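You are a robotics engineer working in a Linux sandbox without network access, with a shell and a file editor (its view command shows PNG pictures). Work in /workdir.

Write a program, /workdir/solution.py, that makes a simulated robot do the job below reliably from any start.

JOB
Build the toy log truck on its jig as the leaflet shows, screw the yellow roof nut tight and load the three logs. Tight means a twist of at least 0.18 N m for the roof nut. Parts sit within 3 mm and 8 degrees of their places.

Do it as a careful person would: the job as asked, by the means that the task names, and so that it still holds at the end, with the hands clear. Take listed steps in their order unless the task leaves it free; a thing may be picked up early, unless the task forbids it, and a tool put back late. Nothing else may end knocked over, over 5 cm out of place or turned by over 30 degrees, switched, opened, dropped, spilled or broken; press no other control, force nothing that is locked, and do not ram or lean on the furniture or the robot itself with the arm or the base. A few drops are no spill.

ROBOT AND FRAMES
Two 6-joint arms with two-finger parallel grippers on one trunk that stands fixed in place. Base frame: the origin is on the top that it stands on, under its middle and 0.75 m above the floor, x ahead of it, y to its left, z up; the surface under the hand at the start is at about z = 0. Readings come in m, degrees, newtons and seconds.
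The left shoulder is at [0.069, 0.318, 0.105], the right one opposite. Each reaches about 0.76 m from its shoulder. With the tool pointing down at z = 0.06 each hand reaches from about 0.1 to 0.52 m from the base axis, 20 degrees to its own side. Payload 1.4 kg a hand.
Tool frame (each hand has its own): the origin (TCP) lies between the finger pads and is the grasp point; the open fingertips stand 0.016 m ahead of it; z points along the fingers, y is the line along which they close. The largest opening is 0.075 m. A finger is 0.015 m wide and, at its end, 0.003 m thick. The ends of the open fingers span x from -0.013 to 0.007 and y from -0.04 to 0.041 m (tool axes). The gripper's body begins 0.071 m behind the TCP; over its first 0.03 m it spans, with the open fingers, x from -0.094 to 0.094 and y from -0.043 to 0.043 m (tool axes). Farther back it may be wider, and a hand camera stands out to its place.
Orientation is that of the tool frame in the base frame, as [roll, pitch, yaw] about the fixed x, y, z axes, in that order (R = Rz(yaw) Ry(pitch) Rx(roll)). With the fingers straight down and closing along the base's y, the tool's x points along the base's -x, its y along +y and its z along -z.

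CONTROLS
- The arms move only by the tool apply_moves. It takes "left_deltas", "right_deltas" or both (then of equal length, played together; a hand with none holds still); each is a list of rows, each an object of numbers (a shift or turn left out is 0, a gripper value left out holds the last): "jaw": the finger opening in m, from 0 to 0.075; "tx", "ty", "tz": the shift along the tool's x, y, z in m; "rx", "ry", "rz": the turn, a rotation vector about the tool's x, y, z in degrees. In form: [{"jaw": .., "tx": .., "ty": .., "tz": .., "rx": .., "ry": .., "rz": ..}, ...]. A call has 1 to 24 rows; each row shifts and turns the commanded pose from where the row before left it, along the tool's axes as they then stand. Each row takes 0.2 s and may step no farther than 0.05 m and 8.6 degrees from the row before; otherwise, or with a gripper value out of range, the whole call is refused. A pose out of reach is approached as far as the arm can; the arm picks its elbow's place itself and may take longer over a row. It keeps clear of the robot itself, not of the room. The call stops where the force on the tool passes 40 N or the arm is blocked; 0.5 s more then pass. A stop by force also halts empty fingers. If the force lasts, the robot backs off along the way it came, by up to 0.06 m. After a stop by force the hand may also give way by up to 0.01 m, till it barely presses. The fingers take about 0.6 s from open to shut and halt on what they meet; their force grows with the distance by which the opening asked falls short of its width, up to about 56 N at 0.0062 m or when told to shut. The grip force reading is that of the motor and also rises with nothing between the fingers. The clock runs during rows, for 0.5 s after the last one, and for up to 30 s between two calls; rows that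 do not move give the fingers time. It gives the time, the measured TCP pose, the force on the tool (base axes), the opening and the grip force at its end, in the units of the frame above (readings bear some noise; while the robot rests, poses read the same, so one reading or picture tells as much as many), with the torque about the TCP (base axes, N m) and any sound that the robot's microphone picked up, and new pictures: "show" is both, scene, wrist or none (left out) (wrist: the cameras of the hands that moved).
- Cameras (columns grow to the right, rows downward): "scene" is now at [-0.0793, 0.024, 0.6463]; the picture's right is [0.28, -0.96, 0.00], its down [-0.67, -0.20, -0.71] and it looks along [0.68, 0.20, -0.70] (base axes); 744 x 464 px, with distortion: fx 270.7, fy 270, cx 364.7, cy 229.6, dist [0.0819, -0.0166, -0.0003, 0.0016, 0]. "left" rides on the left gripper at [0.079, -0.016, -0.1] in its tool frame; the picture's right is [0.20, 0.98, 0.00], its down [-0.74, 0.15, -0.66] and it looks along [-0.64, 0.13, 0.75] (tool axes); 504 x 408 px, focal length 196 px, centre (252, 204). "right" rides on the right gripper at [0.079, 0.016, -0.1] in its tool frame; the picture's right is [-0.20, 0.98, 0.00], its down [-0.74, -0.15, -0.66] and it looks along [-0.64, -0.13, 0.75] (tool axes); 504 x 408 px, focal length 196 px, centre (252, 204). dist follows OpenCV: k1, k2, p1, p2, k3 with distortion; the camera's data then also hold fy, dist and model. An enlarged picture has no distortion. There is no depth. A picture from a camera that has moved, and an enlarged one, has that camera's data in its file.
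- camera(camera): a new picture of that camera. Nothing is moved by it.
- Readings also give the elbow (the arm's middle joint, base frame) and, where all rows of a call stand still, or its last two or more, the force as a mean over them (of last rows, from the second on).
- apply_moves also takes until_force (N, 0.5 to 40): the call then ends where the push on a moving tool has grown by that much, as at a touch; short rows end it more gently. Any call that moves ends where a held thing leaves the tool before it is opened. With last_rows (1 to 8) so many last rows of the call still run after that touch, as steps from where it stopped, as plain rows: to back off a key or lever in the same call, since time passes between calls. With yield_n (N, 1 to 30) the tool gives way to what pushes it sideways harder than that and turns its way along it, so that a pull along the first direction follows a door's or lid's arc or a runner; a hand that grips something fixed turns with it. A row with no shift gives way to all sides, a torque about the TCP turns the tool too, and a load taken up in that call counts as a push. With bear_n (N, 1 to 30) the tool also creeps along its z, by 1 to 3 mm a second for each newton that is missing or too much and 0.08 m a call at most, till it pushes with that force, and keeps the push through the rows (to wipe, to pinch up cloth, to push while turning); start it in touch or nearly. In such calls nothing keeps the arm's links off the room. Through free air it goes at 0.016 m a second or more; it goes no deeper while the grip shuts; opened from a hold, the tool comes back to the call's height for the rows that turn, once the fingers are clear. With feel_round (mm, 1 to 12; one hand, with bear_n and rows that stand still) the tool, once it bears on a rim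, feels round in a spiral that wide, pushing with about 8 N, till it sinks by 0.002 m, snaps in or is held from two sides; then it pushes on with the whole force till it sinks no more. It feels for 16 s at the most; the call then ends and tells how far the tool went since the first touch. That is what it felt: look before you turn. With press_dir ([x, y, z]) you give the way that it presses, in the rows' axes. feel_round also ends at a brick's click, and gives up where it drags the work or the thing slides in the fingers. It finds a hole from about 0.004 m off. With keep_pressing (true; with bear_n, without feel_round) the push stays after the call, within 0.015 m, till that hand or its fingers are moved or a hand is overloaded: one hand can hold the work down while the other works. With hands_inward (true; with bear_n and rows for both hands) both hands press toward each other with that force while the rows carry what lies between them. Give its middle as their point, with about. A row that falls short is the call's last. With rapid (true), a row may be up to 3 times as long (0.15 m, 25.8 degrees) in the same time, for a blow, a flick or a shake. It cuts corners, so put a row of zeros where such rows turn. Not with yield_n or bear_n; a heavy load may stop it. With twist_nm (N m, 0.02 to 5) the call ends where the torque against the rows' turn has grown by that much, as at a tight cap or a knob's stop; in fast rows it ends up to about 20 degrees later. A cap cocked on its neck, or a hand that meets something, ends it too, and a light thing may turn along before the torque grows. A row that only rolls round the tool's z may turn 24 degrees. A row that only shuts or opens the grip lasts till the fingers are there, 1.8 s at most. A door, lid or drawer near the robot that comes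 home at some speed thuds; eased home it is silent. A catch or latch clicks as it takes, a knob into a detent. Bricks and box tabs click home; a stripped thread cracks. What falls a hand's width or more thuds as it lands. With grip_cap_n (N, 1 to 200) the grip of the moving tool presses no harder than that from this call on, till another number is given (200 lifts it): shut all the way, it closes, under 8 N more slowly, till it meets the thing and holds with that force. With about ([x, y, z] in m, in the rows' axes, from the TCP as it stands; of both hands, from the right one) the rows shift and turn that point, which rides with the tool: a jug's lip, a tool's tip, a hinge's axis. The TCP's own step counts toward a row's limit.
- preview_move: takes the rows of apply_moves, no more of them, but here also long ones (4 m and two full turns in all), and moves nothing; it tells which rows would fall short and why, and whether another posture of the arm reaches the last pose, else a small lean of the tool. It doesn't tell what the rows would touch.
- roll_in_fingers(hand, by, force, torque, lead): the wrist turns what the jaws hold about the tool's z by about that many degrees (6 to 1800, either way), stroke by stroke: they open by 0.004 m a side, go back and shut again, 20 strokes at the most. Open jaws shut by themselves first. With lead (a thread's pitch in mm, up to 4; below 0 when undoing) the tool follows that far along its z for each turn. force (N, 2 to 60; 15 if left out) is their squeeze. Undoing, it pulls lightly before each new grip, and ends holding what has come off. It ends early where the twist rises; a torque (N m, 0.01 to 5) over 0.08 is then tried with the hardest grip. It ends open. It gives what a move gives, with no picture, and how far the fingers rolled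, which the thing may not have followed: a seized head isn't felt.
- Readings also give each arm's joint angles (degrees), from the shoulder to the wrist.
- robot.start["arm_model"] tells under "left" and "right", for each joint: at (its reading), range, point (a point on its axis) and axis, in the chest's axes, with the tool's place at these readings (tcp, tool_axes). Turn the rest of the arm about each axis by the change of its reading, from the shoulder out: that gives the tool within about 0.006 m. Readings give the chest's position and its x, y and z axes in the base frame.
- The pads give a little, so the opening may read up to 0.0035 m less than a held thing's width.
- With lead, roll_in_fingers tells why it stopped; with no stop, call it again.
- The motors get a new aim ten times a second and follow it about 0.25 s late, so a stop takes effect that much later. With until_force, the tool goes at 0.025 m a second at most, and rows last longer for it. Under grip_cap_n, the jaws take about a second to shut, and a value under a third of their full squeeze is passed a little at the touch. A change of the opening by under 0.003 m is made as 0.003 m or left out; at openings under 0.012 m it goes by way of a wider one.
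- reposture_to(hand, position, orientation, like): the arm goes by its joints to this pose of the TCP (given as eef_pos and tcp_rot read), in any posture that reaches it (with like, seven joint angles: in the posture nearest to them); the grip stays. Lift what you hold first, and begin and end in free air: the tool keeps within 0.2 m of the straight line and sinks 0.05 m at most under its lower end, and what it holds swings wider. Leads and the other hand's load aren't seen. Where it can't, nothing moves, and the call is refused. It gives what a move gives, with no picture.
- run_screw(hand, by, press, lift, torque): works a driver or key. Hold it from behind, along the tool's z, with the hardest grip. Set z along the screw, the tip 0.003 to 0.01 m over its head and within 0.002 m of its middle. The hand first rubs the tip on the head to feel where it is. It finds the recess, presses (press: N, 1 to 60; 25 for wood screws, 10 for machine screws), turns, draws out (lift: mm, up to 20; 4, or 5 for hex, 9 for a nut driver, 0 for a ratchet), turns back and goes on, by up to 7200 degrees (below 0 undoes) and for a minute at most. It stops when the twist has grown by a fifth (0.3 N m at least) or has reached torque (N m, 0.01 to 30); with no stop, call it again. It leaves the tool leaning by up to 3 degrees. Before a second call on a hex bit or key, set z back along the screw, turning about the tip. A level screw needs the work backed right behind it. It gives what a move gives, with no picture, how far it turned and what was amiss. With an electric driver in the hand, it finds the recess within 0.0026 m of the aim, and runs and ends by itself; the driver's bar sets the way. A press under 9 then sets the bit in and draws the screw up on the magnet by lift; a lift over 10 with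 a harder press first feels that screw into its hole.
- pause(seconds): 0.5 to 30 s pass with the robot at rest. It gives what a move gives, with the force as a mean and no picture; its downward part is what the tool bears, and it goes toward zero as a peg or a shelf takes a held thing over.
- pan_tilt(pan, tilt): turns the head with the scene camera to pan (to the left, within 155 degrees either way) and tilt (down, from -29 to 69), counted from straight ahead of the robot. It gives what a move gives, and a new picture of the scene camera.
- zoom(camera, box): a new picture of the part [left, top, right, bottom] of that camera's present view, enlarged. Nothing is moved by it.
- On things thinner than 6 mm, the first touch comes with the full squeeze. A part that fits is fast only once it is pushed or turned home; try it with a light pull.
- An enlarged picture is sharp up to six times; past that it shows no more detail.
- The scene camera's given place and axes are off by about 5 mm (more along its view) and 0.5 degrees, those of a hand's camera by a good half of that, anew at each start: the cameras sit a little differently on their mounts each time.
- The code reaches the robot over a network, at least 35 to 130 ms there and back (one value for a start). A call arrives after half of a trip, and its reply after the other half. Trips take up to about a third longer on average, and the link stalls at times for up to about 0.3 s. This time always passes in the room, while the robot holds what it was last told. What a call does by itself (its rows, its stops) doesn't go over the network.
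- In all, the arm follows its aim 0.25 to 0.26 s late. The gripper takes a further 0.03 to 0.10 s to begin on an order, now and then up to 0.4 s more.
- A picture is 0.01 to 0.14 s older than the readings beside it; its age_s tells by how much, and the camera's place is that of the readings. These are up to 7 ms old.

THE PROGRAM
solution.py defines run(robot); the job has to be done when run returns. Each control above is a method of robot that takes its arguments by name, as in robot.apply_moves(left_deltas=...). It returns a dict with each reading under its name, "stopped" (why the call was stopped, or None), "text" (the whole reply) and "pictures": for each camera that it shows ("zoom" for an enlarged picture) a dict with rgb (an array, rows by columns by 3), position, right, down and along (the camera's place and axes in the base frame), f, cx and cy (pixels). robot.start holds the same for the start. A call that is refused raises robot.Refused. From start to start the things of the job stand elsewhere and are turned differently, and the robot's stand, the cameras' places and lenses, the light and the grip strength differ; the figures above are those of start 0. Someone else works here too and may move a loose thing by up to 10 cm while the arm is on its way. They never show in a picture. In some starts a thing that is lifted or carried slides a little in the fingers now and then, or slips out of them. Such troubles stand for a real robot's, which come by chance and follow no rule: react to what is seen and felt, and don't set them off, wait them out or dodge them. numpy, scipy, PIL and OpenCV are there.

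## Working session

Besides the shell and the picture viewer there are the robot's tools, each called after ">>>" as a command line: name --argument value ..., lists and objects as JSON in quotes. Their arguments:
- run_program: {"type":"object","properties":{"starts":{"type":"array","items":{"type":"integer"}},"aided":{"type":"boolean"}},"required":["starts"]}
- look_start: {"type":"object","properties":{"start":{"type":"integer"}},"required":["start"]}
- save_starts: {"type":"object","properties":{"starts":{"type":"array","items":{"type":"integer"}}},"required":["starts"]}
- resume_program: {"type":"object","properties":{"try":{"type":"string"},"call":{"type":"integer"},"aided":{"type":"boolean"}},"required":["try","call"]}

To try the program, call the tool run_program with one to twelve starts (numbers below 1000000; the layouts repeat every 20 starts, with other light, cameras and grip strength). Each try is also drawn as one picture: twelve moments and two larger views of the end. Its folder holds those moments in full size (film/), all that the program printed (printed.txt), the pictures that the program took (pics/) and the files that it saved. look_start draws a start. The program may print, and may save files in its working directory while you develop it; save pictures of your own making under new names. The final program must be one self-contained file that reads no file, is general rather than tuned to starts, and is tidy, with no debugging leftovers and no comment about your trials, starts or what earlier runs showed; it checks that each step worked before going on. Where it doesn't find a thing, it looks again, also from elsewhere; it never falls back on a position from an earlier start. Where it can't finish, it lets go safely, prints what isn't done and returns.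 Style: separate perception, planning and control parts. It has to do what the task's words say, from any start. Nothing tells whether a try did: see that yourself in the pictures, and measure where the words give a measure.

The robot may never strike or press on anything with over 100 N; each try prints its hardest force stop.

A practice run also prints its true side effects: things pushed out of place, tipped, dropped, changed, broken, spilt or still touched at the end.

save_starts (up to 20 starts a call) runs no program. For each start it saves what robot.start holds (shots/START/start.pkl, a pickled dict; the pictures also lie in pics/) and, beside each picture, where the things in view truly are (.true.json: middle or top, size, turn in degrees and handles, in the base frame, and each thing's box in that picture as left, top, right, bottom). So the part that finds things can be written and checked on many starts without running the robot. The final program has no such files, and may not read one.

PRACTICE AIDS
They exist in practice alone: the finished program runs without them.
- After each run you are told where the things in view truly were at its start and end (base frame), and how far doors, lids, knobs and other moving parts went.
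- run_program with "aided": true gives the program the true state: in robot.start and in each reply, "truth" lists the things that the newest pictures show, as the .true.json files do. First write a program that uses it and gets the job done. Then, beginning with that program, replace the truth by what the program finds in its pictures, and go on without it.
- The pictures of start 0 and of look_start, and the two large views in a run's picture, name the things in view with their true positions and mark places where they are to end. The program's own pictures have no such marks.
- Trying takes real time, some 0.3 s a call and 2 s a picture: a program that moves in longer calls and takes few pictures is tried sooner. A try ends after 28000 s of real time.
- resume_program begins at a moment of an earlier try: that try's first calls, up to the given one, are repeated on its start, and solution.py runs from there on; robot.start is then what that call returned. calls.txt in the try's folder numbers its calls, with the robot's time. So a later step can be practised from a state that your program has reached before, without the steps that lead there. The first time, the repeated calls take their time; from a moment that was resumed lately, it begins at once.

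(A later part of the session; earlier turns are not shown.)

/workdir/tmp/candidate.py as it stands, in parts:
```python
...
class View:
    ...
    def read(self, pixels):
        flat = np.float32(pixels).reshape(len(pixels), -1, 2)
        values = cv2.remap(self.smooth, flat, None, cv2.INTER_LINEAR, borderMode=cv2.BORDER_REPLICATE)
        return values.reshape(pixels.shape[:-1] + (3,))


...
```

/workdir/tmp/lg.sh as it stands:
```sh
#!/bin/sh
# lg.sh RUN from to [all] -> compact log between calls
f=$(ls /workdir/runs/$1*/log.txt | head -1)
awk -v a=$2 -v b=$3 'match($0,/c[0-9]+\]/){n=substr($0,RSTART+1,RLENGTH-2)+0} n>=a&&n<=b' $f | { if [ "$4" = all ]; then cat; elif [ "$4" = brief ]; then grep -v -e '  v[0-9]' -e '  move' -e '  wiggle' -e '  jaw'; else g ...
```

>>> run_program --starts '[31,22,25,38,36,29,20,21,23,24]'

```text
start 31: the program ran to its end; ended at 1082 s after 1037 calls; force stops 0; side effects: none; picture: runs/032_start31/film.png
truly, at the start (base frame, m): wheel set middle [0.262, 0.529, 0.035], turned -90.0 degrees; wheel set middle [0.262, 0.614, 0.035], turned -90.0 degrees; wheel set middle [0.262, 0.699, 0.035], turned -90.0 degrees; truck deck middle [0.377, 0.631, 0.019], turned -90.0 degrees; truck cab middle [0.489, 0.546, 0.043], turned -32.0 degrees; truck hood middle [0.484, 0.447, 0.025], turned -178.0 degrees; cab roof middle [0.48, 0.656, 0.019], turned -35.0 degrees; exhaust stack middle [0.494, 0.025, 0.033], turned -28.0 degrees; load stake middle [0.247, 0.08, 0.039], turned -90.0 degrees; load stake middle [0.297, 0.08, 0.039], turned -90.0 degrees; load stake middle [0.347, 0.08, 0.039], turned -90.0 degrees; load stake middle [0.397, 0.08, 0.039], turned -90.0 degrees; toy log middle [0.267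, -0.032, 0.02], turned -157.0 degrees; toy log middle [0.337, -0.032, 0.02], turned -157.0 degrees; toy log middle [0.407, -0.032, 0.02], turned -156.0 degrees; roof nut middle [0.324, -0.129, 0.022], turned -113.0 degrees
truly, at the end (base frame, m): wheel set middle [0.346, 0.425, 0.036], turned -92.0 degrees; wheel set middle [0.345, 0.365, 0.036], turned -92.0 degrees; wheel set middle [0.34, 0.24, 0.036], turned 88.0 degrees; truck deck middle [0.343, 0.331, 0.051], turned -92.0 degrees; truck cab middle [0.341, 0.291, 0.091], turned -93.0 degrees; truck hood middle [0.339, 0.232, 0.073], turned -92.0 degrees; cab roof middle [0.341, 0.291, 0.118], turned -93.0 degrees; exhaust stack middle [0.34, 0.24, 0.097], turned 6.0 degrees; load stake middle [0.367, 0.351, 0.074], turned -43.0 degrees; load stake middle [0.32, 0.352, 0.074], turned -39.0 degrees; load stake middle [0.37, 0.435, 0.074], turned -82.0 degrees; load stake middle [0.323, 0.437, 0.074], turned 54.0 degrees; toy log middle [0.334, 0.394, 0.068], turned -2.0 degrees; toy log middle [0.345, 0.394, 0.083], turned 178.0 degrees; roof nut middle [0.342, 0.29, 0.137], turned -47.0 degrees; truck chassis middle [0.343, 0.332, 0.08], turned -92.0 degrees
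c728 stake 2: the stake 2 does not go in
The truck is built, its roof nut is tight and the logs are loaded.
cpu 199s wall 1915s calls 1037 pics 549

start 22: the program ran to its end; ended at 1053 s after 993 calls; force stops 0; side effects: none; picture: runs/032_start22/film.png
truly, at the start (base frame, m): wheel set middle [0.262, 0.529, 0.035], turned -90.0 degrees; wheel set middle [0.262, 0.614, 0.035], turned -90.0 degrees; wheel set middle [0.262, 0.699, 0.035], turned -90.0 degrees; truck deck middle [0.377, 0.631, 0.019], turned -90.0 degrees; truck cab middle [0.472, 0.54, 0.043], turned -90.0 degrees; truck hood middle [0.426, 0.449, 0.025], turned 170.0 degrees; cab roof middle [0.472, 0.655, 0.019], turned 75.0 degrees; exhaust stack middle [0.437, 0.137, 0.033], turned -175.0 degrees; load stake middle [0.247, 0.08, 0.039], turned -90.0 degrees; load stake middle [0.297, 0.08, 0.039], turned -90.0 degrees; load stake middle [0.347, 0.08, 0.039], turned -90.0 degrees; load stake middle [0.397, 0.08, 0.039], turned -90.0 degrees; toy log middle [0.267, -0.032, 0.02], turned -153.0 degrees; toy log middle [0.337, -0.032, 0.02], turned -153.0 degrees; toy log middle [0.407, -0.032, 0.02], turned -151.0 degrees; roof nut middle [0.164, 0.11, 0.016], turned -157.0 degrees
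truly, at the end (base frame, m): wheel set middle [0.346, 0.425, 0.036], turned -92.0 degrees; wheel set middle [0.344, 0.365, 0.036], turned -92.0 degrees; wheel set middle [0.339, 0.241, 0.036], turned 88.0 degrees; truck deck middle [0.343, 0.331, 0.051], turned -92.0 degrees; truck cab middle [0.342, 0.291, 0.091], turned -92.0 degrees; truck hood middle [0.34, 0.233, 0.073], turned -91.0 degrees; cab roof middle [0.342, 0.291, 0.118], turned -2.0 degrees; exhaust stack middle [0.34, 0.241, 0.097], turned 128.0 degrees; load stake middle [0.368, 0.352, 0.074], turned -50.0 degrees; load stake middle [0.32, 0.353, 0.074], turned -53.0 degrees; load stake middle [0.371, 0.435, 0.074], turned -33.0 degrees; load stake middle [0.324, 0.437, 0.074], turned -28.0 degrees; toy log middle [0.335, 0.394, 0.068], turned -2.0 degrees; toy log middle [0.346, 0.393, 0.083], turned -1.0 degrees; roof nut middle [0.342, 0.29, 0.137], turned -64.0 degrees; truck chassis middle [0.343, 0.332, 0.08], turned -92.0 degrees
c891 log 2: the fingers met something on their way to the log
The truck is built, its roof nut is tight and the logs are loaded.
cpu 198s wall 1840s calls 993 pics 528

start 25: the program ran to its end; ended at 1001 s after 935 calls; force stops 0; side effects: none; picture: runs/032_start25/film.png
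truly, at the start (base frame, m): wheel set middle [0.262, 0.529, 0.035], turned -90.0 degrees; wheel set middle [0.262, 0.614, 0.035], turned -90.0 degrees; wheel set middle [0.262, 0.699, 0.035], turned -90.0 degrees; truck deck middle [0.377, 0.631, 0.019], turned -90.0 degrees; truck cab middle [0.493, 0.369, 0.043], turned 12.0 degrees; truck hood middle [0.491, 0.614, 0.025], turned 81.0 degrees; cab roof middle [0.472, 0.732, 0.019], turned -90.0 degrees; exhaust stack middle [0.514, 0.281, 0.033], turned 117.0 degrees; load stake middle [0.247, 0.08, 0.039], turned -90.0 degrees; load stake middle [0.297, 0.08, 0.039], turned -90.0 degrees; load stake middle [0.347, 0.08, 0.039], turned -90.0 degrees; load stake middle [0.397, 0.08, 0.039], turned -90.0 degrees; toy log middle [0.267, -0.032, 0.02], turned -157.0 degrees; toy log middle [0.337, -0.032, 0.02], turned -157.0 degrees; toy log middle [0.407, -0.032, 0.02], turned -156.0 degrees; roof nut middle [0.279, 0.451, 0.022], turned 78.0 degrees
truly, at the end (base frame, m): wheel set middle [0.346, 0.425, 0.036], turned -91.0 degrees; wheel set middle [0.343, 0.365, 0.036], turned -92.0 degrees; wheel set middle [0.341, 0.24, 0.036], turned 88.0 degrees; truck deck middle [0.342, 0.331, 0.051], turned -92.0 degrees; truck cab middle [0.341, 0.29, 0.091], turned -2.0 degrees; truck hood middle [0.34, 0.232, 0.073], turned -92.0 degrees; cab roof middle [0.341, 0.29, 0.118], turned 178.0 degrees; exhaust stack middle [0.34, 0.239, 0.097], turned 41.0 degrees; load stake middle [0.367, 0.351, 0.074], turned -10.0 degrees; load stake middle [0.318, 0.352, 0.074], turned -58.0 degrees; load stake middle [0.369, 0.435, 0.074], turned -18.0 degrees; load stake middle [0.321, 0.436, 0.074], turned -30.0 degrees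; toy log middle [0.333, 0.394, 0.068], turned -2.0 degrees; toy log middle [0.344, 0.394, 0.082], turned 178.0 degrees; roof nut middle [0.342, 0.29, 0.137], turned -54.0 degrees; truck chassis middle [0.343, 0.332, 0.08], turned -92.0 degrees
The truck is built, its roof nut is tight and the logs are loaded.
cpu 190s wall 1811s calls 935 pics 500

start 38: the program ran to its end; ended at 1008 s after 971 calls; force stops 0; side effects: none; picture: runs/032_start38/film.png
truly, at the start (base frame, m): wheel set middle [0.262, 0.529, 0.035], turned -90.0 degrees; wheel set middle [0.262, 0.614, 0.035], turned -90.0 degrees; wheel set middle [0.262, 0.699, 0.035], turned -90.0 degrees; truck deck middle [0.377, 0.631, 0.019], turned -90.0 degrees; truck cab middle [0.424, 0.428, 0.043], turned 112.0 degrees; truck hood middle [0.472, 0.631, 0.025], turned -90.0 degrees; cab roof middle [0.454, 0.749, 0.019], turned -4.0 degrees; exhaust stack middle [0.52, 0.09, 0.033], turned -25.0 degrees; load stake middle [0.247, 0.08, 0.039], turned -90.0 degrees; load stake middle [0.297, 0.08, 0.039], turned -90.0 degrees; load stake middle [0.347, 0.08, 0.039], turned -90.0 degrees; load stake middle [0.397, 0.08, 0.039], turned -90.0 degrees; toy log middle [0.267, -0.032, 0.02], turned -151.0 degrees; toy log middle [0.337, -0.032, 0.02], turned -151.0 degrees; toy log middle [0.407, -0.032, 0.02], turned -149.0 degrees; truck chassis middle [0.342, 0.332, 0.08], turned -90.0 degrees
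truly, at the end (base frame, m): wheel set middle [0.345, 0.425, 0.036], turned -92.0 degrees; wheel set middle [0.343, 0.365, 0.036], turned -92.0 degrees; wheel set middle [0.34, 0.24, 0.036], turned 88.0 degrees; truck deck middle [0.342, 0.331, 0.051], turned -92.0 degrees; truck cab middle [0.341, 0.29, 0.091], turned 88.0 degrees; truck hood middle [0.34, 0.232, 0.073], turned -91.0 degrees; cab roof middle [0.341, 0.29, 0.118], turned -92.0 degrees; exhaust stack middle [0.34, 0.24, 0.097], turned 12.0 degrees; load stake middle [0.367, 0.351, 0.074], turned -56.0 degrees; load stake middle [0.319, 0.353, 0.074], turned -55.0 degrees; load stake middle [0.369, 0.435, 0.074], turned -34.0 degrees; load stake middle [0.321, 0.437, 0.074], turned -26.0 degrees; toy log middle [0.334, 0.394, 0.068], turned -2.0 degrees; toy log middle [0.344, 0.393, 0.083], turned -1.0 degrees; roof nut middle [0.342, 0.29, 0.137], turned -80.0 degrees; truck chassis middle [0.343, 0.332, 0.08], turned -92.0 degrees
c178 deck: the deck lies otherwise than it seemed
The truck is built, its roof nut is tight and the logs are loaded.
cpu 208s wall 1821s calls 971 pics 527

start 36: the program ran to its end; ended at 1168 s after 1027 calls; force stops 0; side effects: none; picture: runs/032_start36/film.png
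truly, at the start (base frame, m): wheel set middle [0.262, 0.529, 0.035], turned -90.0 degrees; wheel set middle [0.262, 0.614, 0.035], turned -90.0 degrees; wheel set middle [0.262, 0.699, 0.035], turned -90.0 degrees; truck deck middle [0.377, 0.631, 0.019], turned -90.0 degrees; truck cab middle [0.457, 0.464, 0.043], turned 79.0 degrees; truck hood middle [0.468, 0.569, 0.025], turned -128.0 degrees; cab roof middle [0.455, 0.728, 0.019], turned 176.0 degrees; exhaust stack middle [0.436, 0.223, 0.033], turned -162.0 degrees; load stake middle [0.247, 0.08, 0.039], turned -90.0 degrees; load stake middle [0.297, 0.08, 0.039], turned -90.0 degrees; load stake middle [0.347, 0.08, 0.039], turned -90.0 degrees; load stake middle [0.397, 0.08, 0.039], turned -90.0 degrees; toy log middle [0.267, -0.032, 0.02], turned -150.0 degrees; toy log middle [0.337, -0.032, 0.02], turned -150.0 degrees; toy log middle [0.407, -0.032, 0.02], turned -148.0 degrees; roof nut middle [0.164, -0.042, 0.017], turned -78.0 degrees
truly, at the end (base frame, m): wheel set middle [0.346, 0.425, 0.036], turned -92.0 degrees; wheel set middle [0.343, 0.365, 0.036], turned -92.0 degrees; wheel set middle [0.339, 0.24, 0.036], turned 88.0 degrees; truck deck middle [0.343, 0.331, 0.051], turned -92.0 degrees; truck cab middle [0.341, 0.29, 0.091], turned -4.0 degrees; truck hood middle [0.339, 0.232, 0.073], turned -91.0 degrees; cab roof middle [0.341, 0.291, 0.118], turned 86.0 degrees; exhaust stack middle [0.339, 0.24, 0.097], turned 97.0 degrees; load stake middle [0.367, 0.351, 0.074], turned -43.0 degrees; load stake middle [0.321, 0.353, 0.074], turned -54.0 degrees; load stake middle [0.37, 0.435, 0.074], turned 12.0 degrees; load stake middle [0.324, 0.437, 0.074], turned -93.0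 degrees; toy log middle [0.336, 0.395, 0.068], turned -2.0 degrees; toy log middle [0.345, 0.394, 0.083], turned -2.0 degrees; roof nut middle [0.342, 0.29, 0.137], turned 43.0 degrees; truck chassis middle [0.343, 0.332, 0.08], turned -92.0 degrees
The truck is built, its roof nut is tight and the logs are loaded.
cpu 202s wall 1991s calls 1027 pics 556

start 29: the program ran to its end; ended at 1103 s after 1023 calls; force stops 0; side effects: none; picture: runs/032_start29/film.png
truly, at the start (base frame, m): wheel set middle [0.262, 0.529, 0.035], turned -90.0 degrees; wheel set middle [0.262, 0.614, 0.035], turned -90.0 degrees; wheel set middle [0.262, 0.699, 0.035], turned -90.0 degrees; truck deck middle [0.377, 0.631, 0.019], turned -90.0 degrees; truck cab middle [0.451, 0.337, 0.043], turned 78.0 degrees; truck hood middle [0.472, 0.631, 0.025], turned -90.0 degrees; cab roof middle [0.475, 0.748, 0.019], turned -172.0 degrees; exhaust stack middle [0.468, 0.273, 0.033], turned -108.0 degrees; load stake middle [0.247, 0.08, 0.039], turned -90.0 degrees; load stake middle [0.297, 0.08, 0.039], turned -90.0 degrees; load stake middle [0.347, 0.08, 0.039], turned -90.0 degrees; load stake middle [0.397, 0.08, 0.039], turned -90.0 degrees; toy log middle [0.267, -0.032, 0.02], turned -158.0 degrees; toy log middle [0.337, -0.032, 0.02], turned -158.0 degrees; toy log middle [0.407, -0.032, 0.02], turned -157.0 degrees; roof nut middle [0.222, 0.026, 0.022], turned 23.0 degrees
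truly, at the end (base frame, m): wheel set middle [0.347, 0.425, 0.036], turned -92.0 degrees; wheel set middle [0.344, 0.365, 0.036], turned -92.0 degrees; wheel set middle [0.34, 0.24, 0.036], turned 88.0 degrees; truck deck middle [0.344, 0.331, 0.051], turned -92.0 degrees; truck cab middle [0.341, 0.29, 0.091], turned -2.0 degrees; truck hood middle [0.339, 0.232, 0.073], turned -91.0 degrees; cab roof middle [0.341, 0.291, 0.118], turned 178.0 degrees; exhaust stack middle [0.339, 0.24, 0.097], turned 116.0 degrees; load stake middle [0.368, 0.351, 0.074], turned -34.0 degrees; load stake middle [0.32, 0.353, 0.074], turned -42.0 degrees; load stake middle [0.372, 0.435, 0.074], turned -20.0 degrees; load stake middle [0.324, 0.437, 0.074], turned 22.0 degrees; toy log middle [0.335, 0.396, 0.068], turned -3.0 degrees; toy log middle [0.346, 0.394, 0.082], turned -2.0 degrees; roof nut middle [0.342, 0.29, 0.137], turned 46.0 degrees; truck chassis middle [0.343, 0.332, 0.08], turned -92.0 degrees
c249 hood: the hood does not sit in its place
c585 exhaust stack: the exhaust stack does not go in
c949 log 3: the log slid in the fingers
c950 log 3: no way is found to bring the log 3 from where it is to its place
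c951 log 3: no way is found to bring the log 3 from where it is to its place
The truck is built, its roof nut is tight and the logs are loaded.
cpu 201s wall 1919s calls 1023 pics 542

start 20: the program ran to its end; ended at 989 s after 952 calls; force stops 0; side effects: none; picture: runs/032_start20/film.png
truly, at the start (base frame, m): wheel set middle [0.262, 0.529, 0.035], turned -90.0 degrees; wheel set middle [0.262, 0.614, 0.035], turned -90.0 degrees; wheel set middle [0.262, 0.699, 0.035], turned -90.0 degrees; truck deck middle [0.377, 0.631, 0.019], turned -90.0 degrees; truck cab middle [0.482, 0.623, 0.043], turned 61.0 degrees; truck hood middle [0.449, 0.395, 0.025], turned 136.0 degrees; cab roof middle [0.472, 0.732, 0.019], turned -90.0 degrees; exhaust stack middle [0.44, 0.154, 0.033], turned -134.0 degrees; load stake middle [0.247, 0.08, 0.039], turned -90.0 degrees; load stake middle [0.297, 0.08, 0.039], turned -90.0 degrees; load stake middle [0.347, 0.08, 0.039], turned -90.0 degrees; load stake middle [0.397, 0.08, 0.039], turned -90.0 degrees; toy log middle [0.267, -0.032, 0.02], turned -148.0 degrees; toy log middle [0.337, -0.032, 0.02], turned -148.0 degrees; toy log middle [0.407, -0.032, 0.02], turned -147.0 degrees; roof nut middle [0.234, 0.382, 0.022], turned -67.0 degrees
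truly, at the end (base frame, m): wheel set middle [0.347, 0.425, 0.036], turned -92.0 degrees; wheel set middle [0.345, 0.365, 0.036], turned -92.0 degrees; wheel set middle [0.341, 0.24, 0.036], turned 89.0 degrees; truck deck middle [0.343, 0.331, 0.051], turned -92.0 degrees; truck cab middle [0.342, 0.29, 0.091], turned -2.0 degrees; truck hood middle [0.339, 0.232, 0.073], turned -92.0 degrees; cab roof middle [0.342, 0.289, 0.118], turned 178.0 degrees; exhaust stack middle [0.34, 0.24, 0.097], turned 170.0 degrees; load stake middle [0.368, 0.351, 0.074], turned 9.0 degrees; load stake middle [0.319, 0.353, 0.074], turned -38.0 degrees; load stake middle [0.37, 0.435, 0.074], turned -44.0 degrees; load stake middle [0.323, 0.436, 0.074], turned -35.0 degrees; toy log middle [0.334, 0.392, 0.068], turned 178.0 degrees; toy log middle [0.345, 0.393, 0.083], turned -2.0 degrees; roof nut middle [0.342, 0.29, 0.137], turned -138.0 degrees; truck chassis middle [0.343, 0.332, 0.08], turned -92.0 degrees
The truck is built, its roof nut is tight and the logs are loaded.
cpu 197s wall 1781s calls 952 pics 511

start 21: the program ran to its end; ended at 1052 s after 921 calls; force stops 0; side effects: none; picture: runs/032_start21/film.png
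truly, at the start (base frame, m): wheel set middle [0.262, 0.529, 0.035], turned -90.0 degrees; wheel set middle [0.262, 0.614, 0.035], turned -90.0 degrees; wheel set middle [0.262, 0.699, 0.035], turned -90.0 degrees; truck deck middle [0.37, 0.661, 0.019], turned 87.0 degrees; truck cab middle [0.441, 0.37, 0.043], turned -1.0 degrees; truck hood middle [0.486, 0.44, 0.025], turned -5.0 degrees; cab roof middle [0.492, 0.645, 0.019], turned -11.0 degrees; exhaust stack middle [0.462, 0.129, 0.033], turned 177.0 degrees; load stake middle [0.247, 0.08, 0.039], turned -90.0 degrees; load stake middle [0.297, 0.08, 0.039], turned -90.0 degrees; load stake middle [0.347, 0.08, 0.039], turned -90.0 degrees; load stake middle [0.397, 0.08, 0.039], turned -90.0 degrees; toy log middle [0.267, -0.032, 0.02], turned -151.0 degrees; toy log middle [0.337, -0.032, 0.02], turned -150.0 degrees; toy log middle [0.407, -0.032, 0.02], turned -148.0 degrees; roof nut middle [0.271, 0.184, 0.022], turned -90.0 degrees
truly, at the end (base frame, m): wheel set middle [0.347, 0.425, 0.036], turned -92.0 degrees; wheel set middle [0.344, 0.365, 0.036], turned -92.0 degrees; wheel set middle [0.339, 0.24, 0.036], turned 88.0 degrees; truck deck middle [0.343, 0.331, 0.051], turned -92.0 degrees; truck cab middle [0.341, 0.29, 0.091], turned -95.0 degrees; truck hood middle [0.34, 0.233, 0.073], turned -93.0 degrees; cab roof middle [0.341, 0.29, 0.118], turned -95.0 degrees; exhaust stack middle [0.34, 0.241, 0.097], turned 116.0 degrees; load stake middle [0.368, 0.351, 0.074], turned -4.0 degrees; load stake middle [0.32, 0.353, 0.074], turned -36.0 degrees; load stake middle [0.371, 0.435, 0.074], turned -36.0 degrees; load stake middle [0.324, 0.437, 0.074], turned -20.0 degrees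; toy log middle [0.335, 0.394, 0.068], turned -2.0 degrees; toy log middle [0.346, 0.394, 0.083], turned 178.0 degrees; roof nut middle [0.342, 0.29, 0.137], turned -116.0 degrees; truck chassis middle [0.343, 0.332, 0.08], turned -92.0 degrees
The truck is built, its roof nut is tight and the logs are loaded.
cpu 181s wall 1827s calls 921 pics 477

start 23: the program ran to its end; ended at 1092 s after 940 calls; force stops 0; side effects: none; picture: runs/032_start23/film.png
truly, at the start (base frame, m): wheel set middle [0.262, 0.529, 0.035], turned -90.0 degrees; wheel set middle [0.262, 0.614, 0.035], turned -90.0 degrees; wheel set middle [0.262, 0.699, 0.035], turned -90.0 degrees; truck deck middle [0.377, 0.631, 0.019], turned -90.0 degrees; truck cab middle [0.422, 0.456, 0.043], turned -102.0 degrees; truck hood middle [0.476, 0.378, 0.025], turned 12.0 degrees; cab roof middle [0.472, 0.732, 0.019], turned -90.0 degrees; exhaust stack middle [0.458, 0.208, 0.033], turned -110.0 degrees; load stake middle [0.247, 0.08, 0.039], turned -90.0 degrees; load stake middle [0.297, 0.08, 0.039], turned -90.0 degrees; load stake middle [0.347, 0.08, 0.039], turned -90.0 degrees; load stake middle [0.397, 0.08, 0.039], turned -90.0 degrees; toy log middle [0.267, -0.032, 0.02], turned -150.0 degrees; toy log middle [0.337, -0.032, 0.02], turned -149.0 degrees; toy log middle [0.407, -0.032, 0.02], turned -147.0 degrees; roof nut middle [0.163, 0.07, 0.016], turned -40.0 degrees
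truly, at the end (base frame, m): wheel set middle [0.347, 0.425, 0.036], turned -92.0 degrees; wheel set middle [0.345, 0.365, 0.036], turned -92.0 degrees; wheel set middle [0.341, 0.24, 0.036], turned 88.0 degrees; truck deck middle [0.344, 0.331, 0.051], turned -92.0 degrees; truck cab middle [0.342, 0.29, 0.091], turned 177.0 degrees; truck hood middle [0.34, 0.233, 0.073], turned -92.0 degrees; cab roof middle [0.342, 0.29, 0.118], turned 177.0 degrees; exhaust stack middle [0.34, 0.241, 0.097], turned -177.0 degrees; load stake middle [0.368, 0.351, 0.074], turned -45.0 degrees; load stake middle [0.321, 0.353, 0.074], turned -41.0 degrees; load stake middle [0.372, 0.435, 0.074], turned -32.0 degrees; load stake middle [0.324, 0.437, 0.074], turned -36.0 degrees; toy log middle [0.336, 0.395, 0.068], turned -2.0 degrees; toy log middle [0.346, 0.394, 0.083], turned 180.0 degrees; roof nut middle [0.342, 0.29, 0.137], turned 86.0 degrees; truck chassis middle [0.343, 0.332, 0.08], turned -92.0 degrees
The truck is built, its roof nut is tight and the logs are loaded.
cpu 202s wall 1873s calls 940 pics 497

start 24: the program ran to its end; ended at 1063 s after 903 calls; force stops 0; side effects: none; picture: runs/032_start24/film.png
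truly, at the start (base frame, m): wheel set middle [0.262, 0.529, 0.035], turned -90.0 degrees; wheel set middle [0.262, 0.614, 0.035], turned -90.0 degrees; wheel set middle [0.262, 0.699, 0.035], turned -90.0 degrees; truck deck middle [0.377, 0.631, 0.019], turned -90.0 degrees; truck cab middle [0.423, 0.441, 0.043], turned -114.0 degrees; truck hood middle [0.472, 0.631, 0.025], turned -90.0 degrees; cab roof middle [0.486, 0.716, 0.019], turned 95.0 degrees; exhaust stack middle [0.453, -0.052, 0.033], turned 109.0 degrees; load stake middle [0.247, 0.08, 0.039], turned -90.0 degrees; load stake middle [0.297, 0.08, 0.039], turned -90.0 degrees; load stake middle [0.347, 0.08, 0.039], turned -90.0 degrees; load stake middle [0.397, 0.08, 0.039], turned -90.0 degrees; toy log middle [0.267, -0.032, 0.02], turned -152.0 degrees; toy log middle [0.337, -0.032, 0.02], turned -151.0 degrees; toy log middle [0.407, -0.032, 0.02], turned -150.0 degrees; roof nut middle [0.236, 0.3, 0.022], turned 167.0 degrees
truly, at the end (base frame, m): wheel set middle [0.347, 0.425, 0.036], turned -93.0 degrees; wheel set middle [0.345, 0.365, 0.036], turned -92.0 degrees; wheel set middle [0.339, 0.24, 0.036], turned 89.0 degrees; truck deck middle [0.344, 0.331, 0.051], turned -93.0 degrees; truck cab middle [0.342, 0.29, 0.091], turned -92.0 degrees; truck hood middle [0.339, 0.233, 0.073], turned -92.0 degrees; cab roof middle [0.342, 0.29, 0.118], turned 88.0 degrees; exhaust stack middle [0.339, 0.24, 0.097], turned 147.0 degrees; load stake middle [0.369, 0.351, 0.074], turned -51.0 degrees; load stake middle [0.322, 0.353, 0.074], turned -48.0 degrees; load stake middle [0.372, 0.435, 0.074], turned -23.0 degrees; load stake middle [0.325, 0.437, 0.074], turned -27.0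 degrees; toy log middle [0.337, 0.393, 0.068], turned -2.0 degrees; toy log middle [0.347, 0.395, 0.083], turned -3.0 degrees; roof nut middle [0.342, 0.29, 0.137], turned 94.0 degrees; truck chassis middle [0.343, 0.332, 0.08], turned -92.0 degrees
The truck is built, its roof nut is tight and the logs are loaded.
cpu 190s wall 1865s calls 903 pics 475
```

```bash
cd /workdir; cat > tmp/t_off.py <<'E'
import sys,glob,re,collections,numpy as np
D=collections.defaultdict(list)
for f in glob.glob(f'/workdir/runs/{sys.argv[1]}*/log.txt'):
    for m in re.finditer(r'CHECK True (.*?) (\[.*\])',open(f).read()): D[re.sub(r'(rear|middle|front) |stake \d',lambda m:'stake' if 'stake' in m.group(0) else '',m.group(1))].append(eval(m.group(2)))
for k,v in D.items():
    v=np.array(v); print(f'{k:14} n{len(v)} mean',v.mean(0)[[0,1,2,5]].round(1),'max',np.abs(v).max(0)[[0,1,2,5]].round(1))
E
python3 tmp/t_off.py 032; grep -h JUMP runs/032*/log.txt | cut -c1-70 | head -30; W=200 sh tmp/lg.sh 032_start29 240 252 all | grep -v -e wiggle | head -24; python3 -c "
import cv2
im=cv2.imread('runs/032_start29/film.png'); print(im.shape); h=im.shape[0]; cv2.imwrite('tmp/m.png',im[int(h*.58):])"
```

```text
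wheel set      n30 mean [-0.1  0.2  0.   0.1] max [0.5 1.9 0.  0.7]
deck           n10 mean [ 0.1  0.   0.  -0. ] max [0.5 0.8 0.  0.3]
hood           n10 mean [-0.1 -0.1  0.  -0. ] max [0.3 0.6 0.  0.7]
cab            n10 mean [ 0.  -0.   0.  -0.1] max [0.5 0.6 0.  0.6]
roof           n10 mean [ 0.1 -0.1  0.  -0. ] max [0.4 0.9 0.  0.4]
roof nut       n10 mean [0.1 0.1 0.  0. ] max [0.5 0.7 0.  0. ]
exhaust stack  n10 mean [0.1 0.  0.  0. ] max [0.6 0.4 0.  0. ]
stake          n40 mean [-0.1  0.   0.   0. ] max [0.4 0.4 0.  0. ]
log 1          n10 mean [-0.1 -0.   0.   0. ] max [0.6 1.  0.  0.4]
log 2          n10 mean [ 0.2 -0.3  0.   0.2] max [1.3 1.  0.  1.6]
log 3          n10 mean [0.4 0.2 0.  0. ] max [1.3 0.5 0.  0.6]
[ 384.7 c402] JUMP [-0.5, -0.1, 0.4, 0.1, 0.8, 0.1]
[ 773.6 c723] JUMP [-6.2, -0.5, -1.1, 0.1, -0.8, 0.6]
[ 833.9 c715] JUMP [-6.3, -0.5, -1.2, 0.2, -0.8, -4.4]
[ 829.5 c770] JUMP [-6.0, -0.4, -1.2, 0.3, -0.8, 0.7]
[ 413.4 c392] JUMP [-0.7, -0.1, 0.4, 0.0, 0.8, 0.1]
[ 746.3 c609] JUMP [-1.8, 1.9, -0.3, 0.2, 0.0, 0.7]
[ 878.4 c748] JUMP [-6.3, -0.4, -1.2, 0.2, -0.8, -2.5]
[ 840.4 c703] JUMP [-5.9, -0.4, -1.1, 0.2, -0.8, -0.0]
[ 376.5 c383] JUMP [-0.5, -0.0, 0.4, -0.0, 0.7, 0.1]
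[ 780.1 c710] JUMP [-6.2, -0.4, -1.2, 0.1, -0.8, -0.3]
[ 327.3 c320] JUMP [-1.1, -0.2, -0.2, 0.3, -0.9, 0.1]
[ 829.8 c743] JUMP [-6.1, -0.2, -1.2, 0.2, -0.9, 0.7]
[1025.0 c949] JUMP [-0.1, -0.4, 1.3, 0.6, -0.0, 0.2]
[1056.3 c975] JUMP [-3.1, -1.1, -2.1, -0.2, -0.9, -0.1]
[ 854.0 c796] JUMP [-6.0, -0.3, -1.2, 0.2, -0.9, -0.1]
[ 915.6 c782] JUMP [-5.9, -0.3, -1.2, 0.0, -0.8, 0.5]
[ 191.5 c173] JUMP [2.7, -15.0, -3.5, -1.9, -0.6, -1.3]
[ 279.6 c273] JUMP [1.3, 0.2, -2.6, 0.4, 2.1, 0.3]
[ 384.7 c398] JUMP [-0.6, -0.0, 0.5, 0.1, 0.8, 0.3]
[ 802.3 c761] JUMP [-5.7, -0.3, -1.1, 0.1, -0.7, 0.2]
c240] move 1 (344,230,80) face 90 lean 24 miss [0.2,0.3,-2.8,0.1,0.1,-0.2] F [-0.1,-0.8,2.6] g 
c243] v136 left f196 wheel 0.64/105 d0.6,0.1; chass 0.78/37 d0.1,0.0; hood 0.73/134 d0.1,0.1; wheel 0.30/13 d0,0.0; deck 0.74/107 d0.2,0.1
c243] v137 left f687 wheel 0.67/180 d0.1,0.1; hood 0.78/400 d0.1,0.1; wheel 0.63/42 d0.2,0.1; deck 0.77/250 d0.1,0.1
c243] v138 scene f1925 chass 0.77/35 d0.1,0.0; wheel 0.76/188 d0.1,0.0; wheel 0.69/200 d0.1,0.0; deck 0.86/258 d0,0.0; hood 0.73/156 d0.1,0.0
c243] seat h 0.0 lead -0.8 [-0.3,-0.3,-0.8,0.2,-0.1,0.2] in hand [0.8,0,-2.0,0,0.1,0.1]
c244] move 1 (343,230,81) face 90 lean 24 miss [0.7,0.1,-0.3,-0.1,-0.1,-0.1] F [-2.7,1.9,-1.0] g 
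c245] jaw 0.052 0.0515
c246] move 4 (342,230,114) face 90 lean 24 miss [1.1,-0.2,1.7,0,-0.3,-0.1] F [-0.2,0.5,-1.9] 
c247] v139 left f196 chass 0.75/49 d6.3,0.6; wheel 0.37/105 d0.4,0.2; hood 0.78/126 d5.4,0.4; wheel 0.30/31 d0.3,0.1; deck 0.49/97 d0.6,0.2; wheel 0.09/22 d0,0.0
c248] v140 left f638 wheel 0.32/212 d0.9,0.2; hood 0.82/400 d0.4,0.2; wheel 0.48/66 d0.2,0.1; deck 0.37/225 d0.3,0.2
c249] v141 scene f1925 chass 0.72/48 d0.2,0.0; wheel 0.77/189 d0.1,0.0; wheel 0.70/219 d0.1,0.0; deck 0.90/246 d0,0.0; hood 0.21/141 d0.2,0.1
c249] CHECK False hood [3.5,-0.2,-3.0,-0.3,-0.5,0]
c249] MISHAP in install the hood does not sit in its place
c249] RECOVER True
c250] jaw 0.058 0.0574
c251] move 4 (341,227,153) face 92 lean 23 miss [1.2,-0.9,-0.4,-0.2,-0.1,-0.2] F [1.2,0.6,0.3] 
c251] ===== hood cpu 81 wall 528
c252] v142 scene f1925 chass 0.66/57 d0,0.0; wheel 0.72/201 d0,0.0; wheel 0.67/208 d0,0.0; deck 0.89/266 d0,0.0; hood 0.81/194 d4.5,1.0
c252] examine scene True yaw -90
(1000, 1280, 3)
```

View /workdir/tmp/m.png

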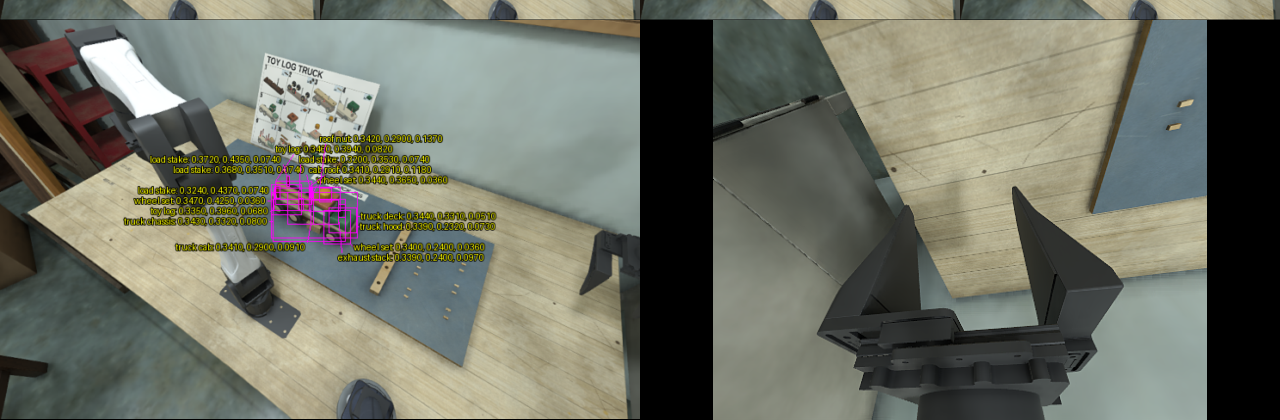

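```bash
cd /workdir; W=170 sh tmp/lg.sh 032_start31 690 745 | grep -v -e ' move' | head -50; W=170 sh tmp/lg.sh 032_start29 545 600 | grep -v -e ' move'| head -40
```

```text
c690] seat h 23.4 lead 25.1 [-1.6,-1.1,25.1,-0.3,-0.3,0] in hand [1.6,0.1,0.1,0,0.9,0]
c690] gate 0.0134
c695] seat h 16.4 lead 16.0 [0.6,-0.4,16.0,-0.4,-0.1,0] in hand [1.7,0.1,0.2,0,1.1,0]
c696] wiggle 23 (324,345,106) face 57 lean 1 miss [2.1,0.7,-6.2,0.1,0.4,0.2] F [0.2,0.8,6.0] g 
c699] seat h 6.4 lead 13.4 [1.2,-2.4,13.4,0.5,-0.1,0] in hand [1.7,0.1,0.2,-0.1,1.2,0]
c704] seat h 16.4 lead 16.1 [-0.6,-0.5,16.1,0.3,0.2,0] in hand [1.7,0.2,0.3,-0.1,1.2,0]
c705] wiggle 23 (325,345,106) face 57 lean 2 miss [1.7,0.6,-7.7,-0.1,0.5,0.2] F [-2.2,-0.2,3.9] g 
c708] seat h 6.4 lead 13.3 [0.6,-2.1,13.3,0.5,0.2,0] in hand [1.7,0.2,0.3,-0.1,1.2,0]
c714] seat h 16.4 lead 15.8 [-0.1,0.4,15.8,-0.2,0.2,0] in hand [1.7,0.2,0.3,-0.1,1.2,0]
c715] wiggle 23 (324,344,106) face 57 lean 2 miss [1.9,1.2,-9.0,0,0.6,0.1] F [-0.6,-0.4,6.2] g 
c718] seat h 6.4 lead 13.3 [0.9,-2.2,13.3,0.7,0.1,0] in hand [1.7,0.2,0.4,-0.1,1.2,0]
c723] seat h 16.4 lead 16.1 [0.1,-0.2,16.1,0.2,0.4,0] in hand [1.6,0.2,0.4,-0.1,1.2,0]
c724] wiggle 23 (324,345,106) face 57 lean 2 miss [2.5,0.7,-10.6,-0.2,0.6,0.1] F [-1.0,0.4,7.6] g 
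c727] seat h 6.4 lead 13.3 [0.9,-2.3,13.3,0.7,0.3,0] in hand [1.6,0.2,0.4,-0.1,1.2,0]
c728] MISHAP in pass_gate the stake 2 does not go in
c728] RECOVER True
c729] jaw 0 0.0067
c730] ===== stake 2 cpu 138 wall 1488
c730] plan HELD (326,345,116) face 57 lean 0 -> (326,345,93) face -2 lean 0 direct w 8 cost 0.0
c734] seat h 23.4 lead 22.2 [-0.2,0.2,22.2,0.3,0.1,0] in hand [1.6,0.2,0.4,-0.1,1.2,0]
c734] gate 0.0134
c739] seat h 16.4 lead 17.0 [0,-0.1,17.0,0.1,0,0] in hand [1.6,0.2,0.4,-0.1,1.2,0]
c740] wiggle 23 (326,345,100) face -3 lean 1 miss [0.2,-0.3,0.3,-0.1,-0.2,0.5] F [-0.5,-0.5,-0.7] g 
c743] seat h 6.4 lead 6.3 [0.2,-0.2,6.3,-0.1,-0.1,0] in hand [1.6,0.2,0.4,-0.1,1.2,0]
c547] seat h 22.0 lead 23.5 [-1.0,-1.4,23.5,-0.1,0.4,0] in hand [-1.2,-0.4,-2.0,0.5,-0.2,0]
c547] gate 0.012
c552] seat h 15.0 lead 15.0 [-0.2,-1.0,15.0,-0.4,0.3,0] in hand [-1.1,-0.5,-1.9,0.6,0,0]
c553] wiggle 23 (339,240,128) face -82 lean 1 miss [1.8,-1.3,-6.3,0,0.4,0.1] F [-1.4,0.5,4.5] g 
c556] seat h 5.0 lead 11.7 [-0.6,-2.4,11.7,0.5,0.1,0] in hand [-1.1,-0.5,-2.0,0.6,-0.1,0]
c562] seat h 15.0 lead 14.3 [0.4,-0.7,14.3,-0.3,0.1,0] in hand [-1.1,-0.5,-1.9,0.6,-0.1,0]
c563] wiggle 23 (340,239,129) face -82 lean 1 miss [1.7,-0.7,-7.9,0.3,0.7,-0.2] F [0.7,-0.6,5.3] g 
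c566] seat h 5.0 lead 11.8 [-1.0,-2.2,11.8,0.8,-0.1,0] in hand [-1.1,-0.5,-2.0,0.6,-0.1,0]
c571] seat h 15.0 lead 14.9 [-0.5,-0.2,14.9,0,0.2,0] in hand [-1.1,-0.5,-2.0,0.6,-0.1,0]
c572] wiggle 23 (340,239,129) face -82 lean 1 miss [1.6,-1.1,-9.5,0.1,0.8,0.2] F [0.8,-0.8,6.2] g 
c575] seat h 5.0 lead 11.8 [-0.7,-2.3,11.8,0.9,0.1,0] in hand [-1.0,-0.5,-2.0,0.6,-0.1,0]
c580] seat h 15.0 lead 15.3 [0.2,-0.6,15.3,0.3,0,0] in hand [-1.0,-0.5,-2.0,0.6,-0.1,0]
c581] wiggle 23 (339,239,128) face -82 lean 2 miss [2.0,-0.6,-10.7,0.4,1.1,-0.1] F [-1.6,0,5.9] g 
c584] seat h 5.0 lead 11.8 [-0.6,-2.5,11.8,1.2,-0.2,0] in hand [-1.0,-0.5,-2.0,0.6,-0.1,0]
c585] MISHAP in pass_gate the exhaust stack does not go in
c585] RECOVER True
c586] jaw 0 0.0176
c587] ===== exhaust stack cpu 119 wall 1336
c587] plan HELD (341,236,140) face -82 lean 0 -> (342,237,119) face -102 lean 0 direct w 19 cost 0.0
c591] seat h 22.0 lead 20.1 [-0.6,-1.1,20.1,-0.1,0,0.0] in hand [-1.0,-0.5,-2.0,0.5,-0.1,0]
c591] gate 0.012
c595] seat h 15.0 lead 14.0 [-0.9,-1.1,14.0,-0.1,0.3,0] in hand [-1.1,-0.5,-2.0,0.6,-0.1,0]
c600] seat h 15.0 lead 14.8 [0.1,-0.5,14.8,0.2,0,0] in hand [-1.1,-0.5,-2.0,0.6,-0.1,0]
```

```bash
cd /workdir; cat > tmp/t_gate.py <<'E'
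import sys,glob,re,collections,numpy as np
D=collections.defaultdict(list); M=collections.defaultdict(list)
for pat in sys.argv[1:]:
  for f in glob.glob(f'/workdir/runs/{pat}*/log.txt'):
    cur=None; tag=''; wig=False
    for l in open(f):
        if m:=re.search(r'===== (.*) cpu',l): tag=re.sub(r'(rear|middle|front) | \d','',m.group(1)); cur=None
        if m:=re.search(r'\] gate (\S+)',l): g=float(m.group(1))*1000; cur=[0]; D[tag,round(g)].append(cur)
        if cur is not None and ' wiggle ' in l: cur[0]+=1; wig=True
        if cur is not None and wig and (m:=re.search(r'seat h (\S+) lead (\S+) (\[.*?\])',l)):
            wig=False
            if float(m.group(2))<g-4.2: cur=None
            else: M[tag,round(g)].append(eval(m.group(3))[:2])
for k,v in D.items(): print(k,np.bincount([c[0] for c in v])[1:], np.round(M[k],1).tolist()[:14])
E
python3 tmp/t_gate.py 031 032
```

```text
('wheel set', 11) [60] []
('deck', 91) [10  6  3  1] [[-0.4, 3.2], [-1.2, 2.1], [0.6, 0.9], [-0.6, -0.7], [0.0, -2.3], [0.4, -0.3], [1.4, -2.4], [2.6, -2.9], [2.0, 1.2], [2.2, 0.3], [0.3, -1.9], [0.7, -3.1], [0.9, 1.7], [0.9, -1.2]]
('deck', 30) [18  1  1] [[0.3, 0.3], [0.1, -0.1], [0.2, 0.2]]
('hood', 14) [18  1  2] [[2.7, 1.1], [1.6, 2.6], [-0.8, 0.9], [-0.3, 1.1], [-1.1, 0.5]]
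('cab', 75) [15  4  1] [[-0.7, 0.4], [0.8, 1.4], [0.0, 2.1], [-0.1, 1.1], [2.6, -1.4], [2.2, -0.1]]
('cab', 28) [20] []
('roof', 12) [13  7] [[0.4, 0.0], [4.2, -1.3], [0.3, 1.3], [-0.7, 0.3], [1.1, -0.5], [0.5, 0.5], [0.2, -0.8]]
('exhaust stack', 12) [17  2  0  1] [[0.9, 1.5], [-0.6, -2.4], [-1.0, -2.2], [-0.7, -2.3], [-0.6, -2.5], [1.9, -1.0]]
('stake', 13) [65 10  1  1] [[0.3, 1.3], [-0.5, 2.5], [0.1, -2.2], [-2.2, -0.2], [0.3, -2.3], [1.8, -1.5], [0.0, -2.1], [-0.6, -3.3], [-1.3, -2.2], [0.4, -2.7], [-0.2, -0.1], [0.6, -2.3], [1.2, -2.4], [0.6, -2.1]]
('log', 40) [38] []
('log', 24) [19] []
```

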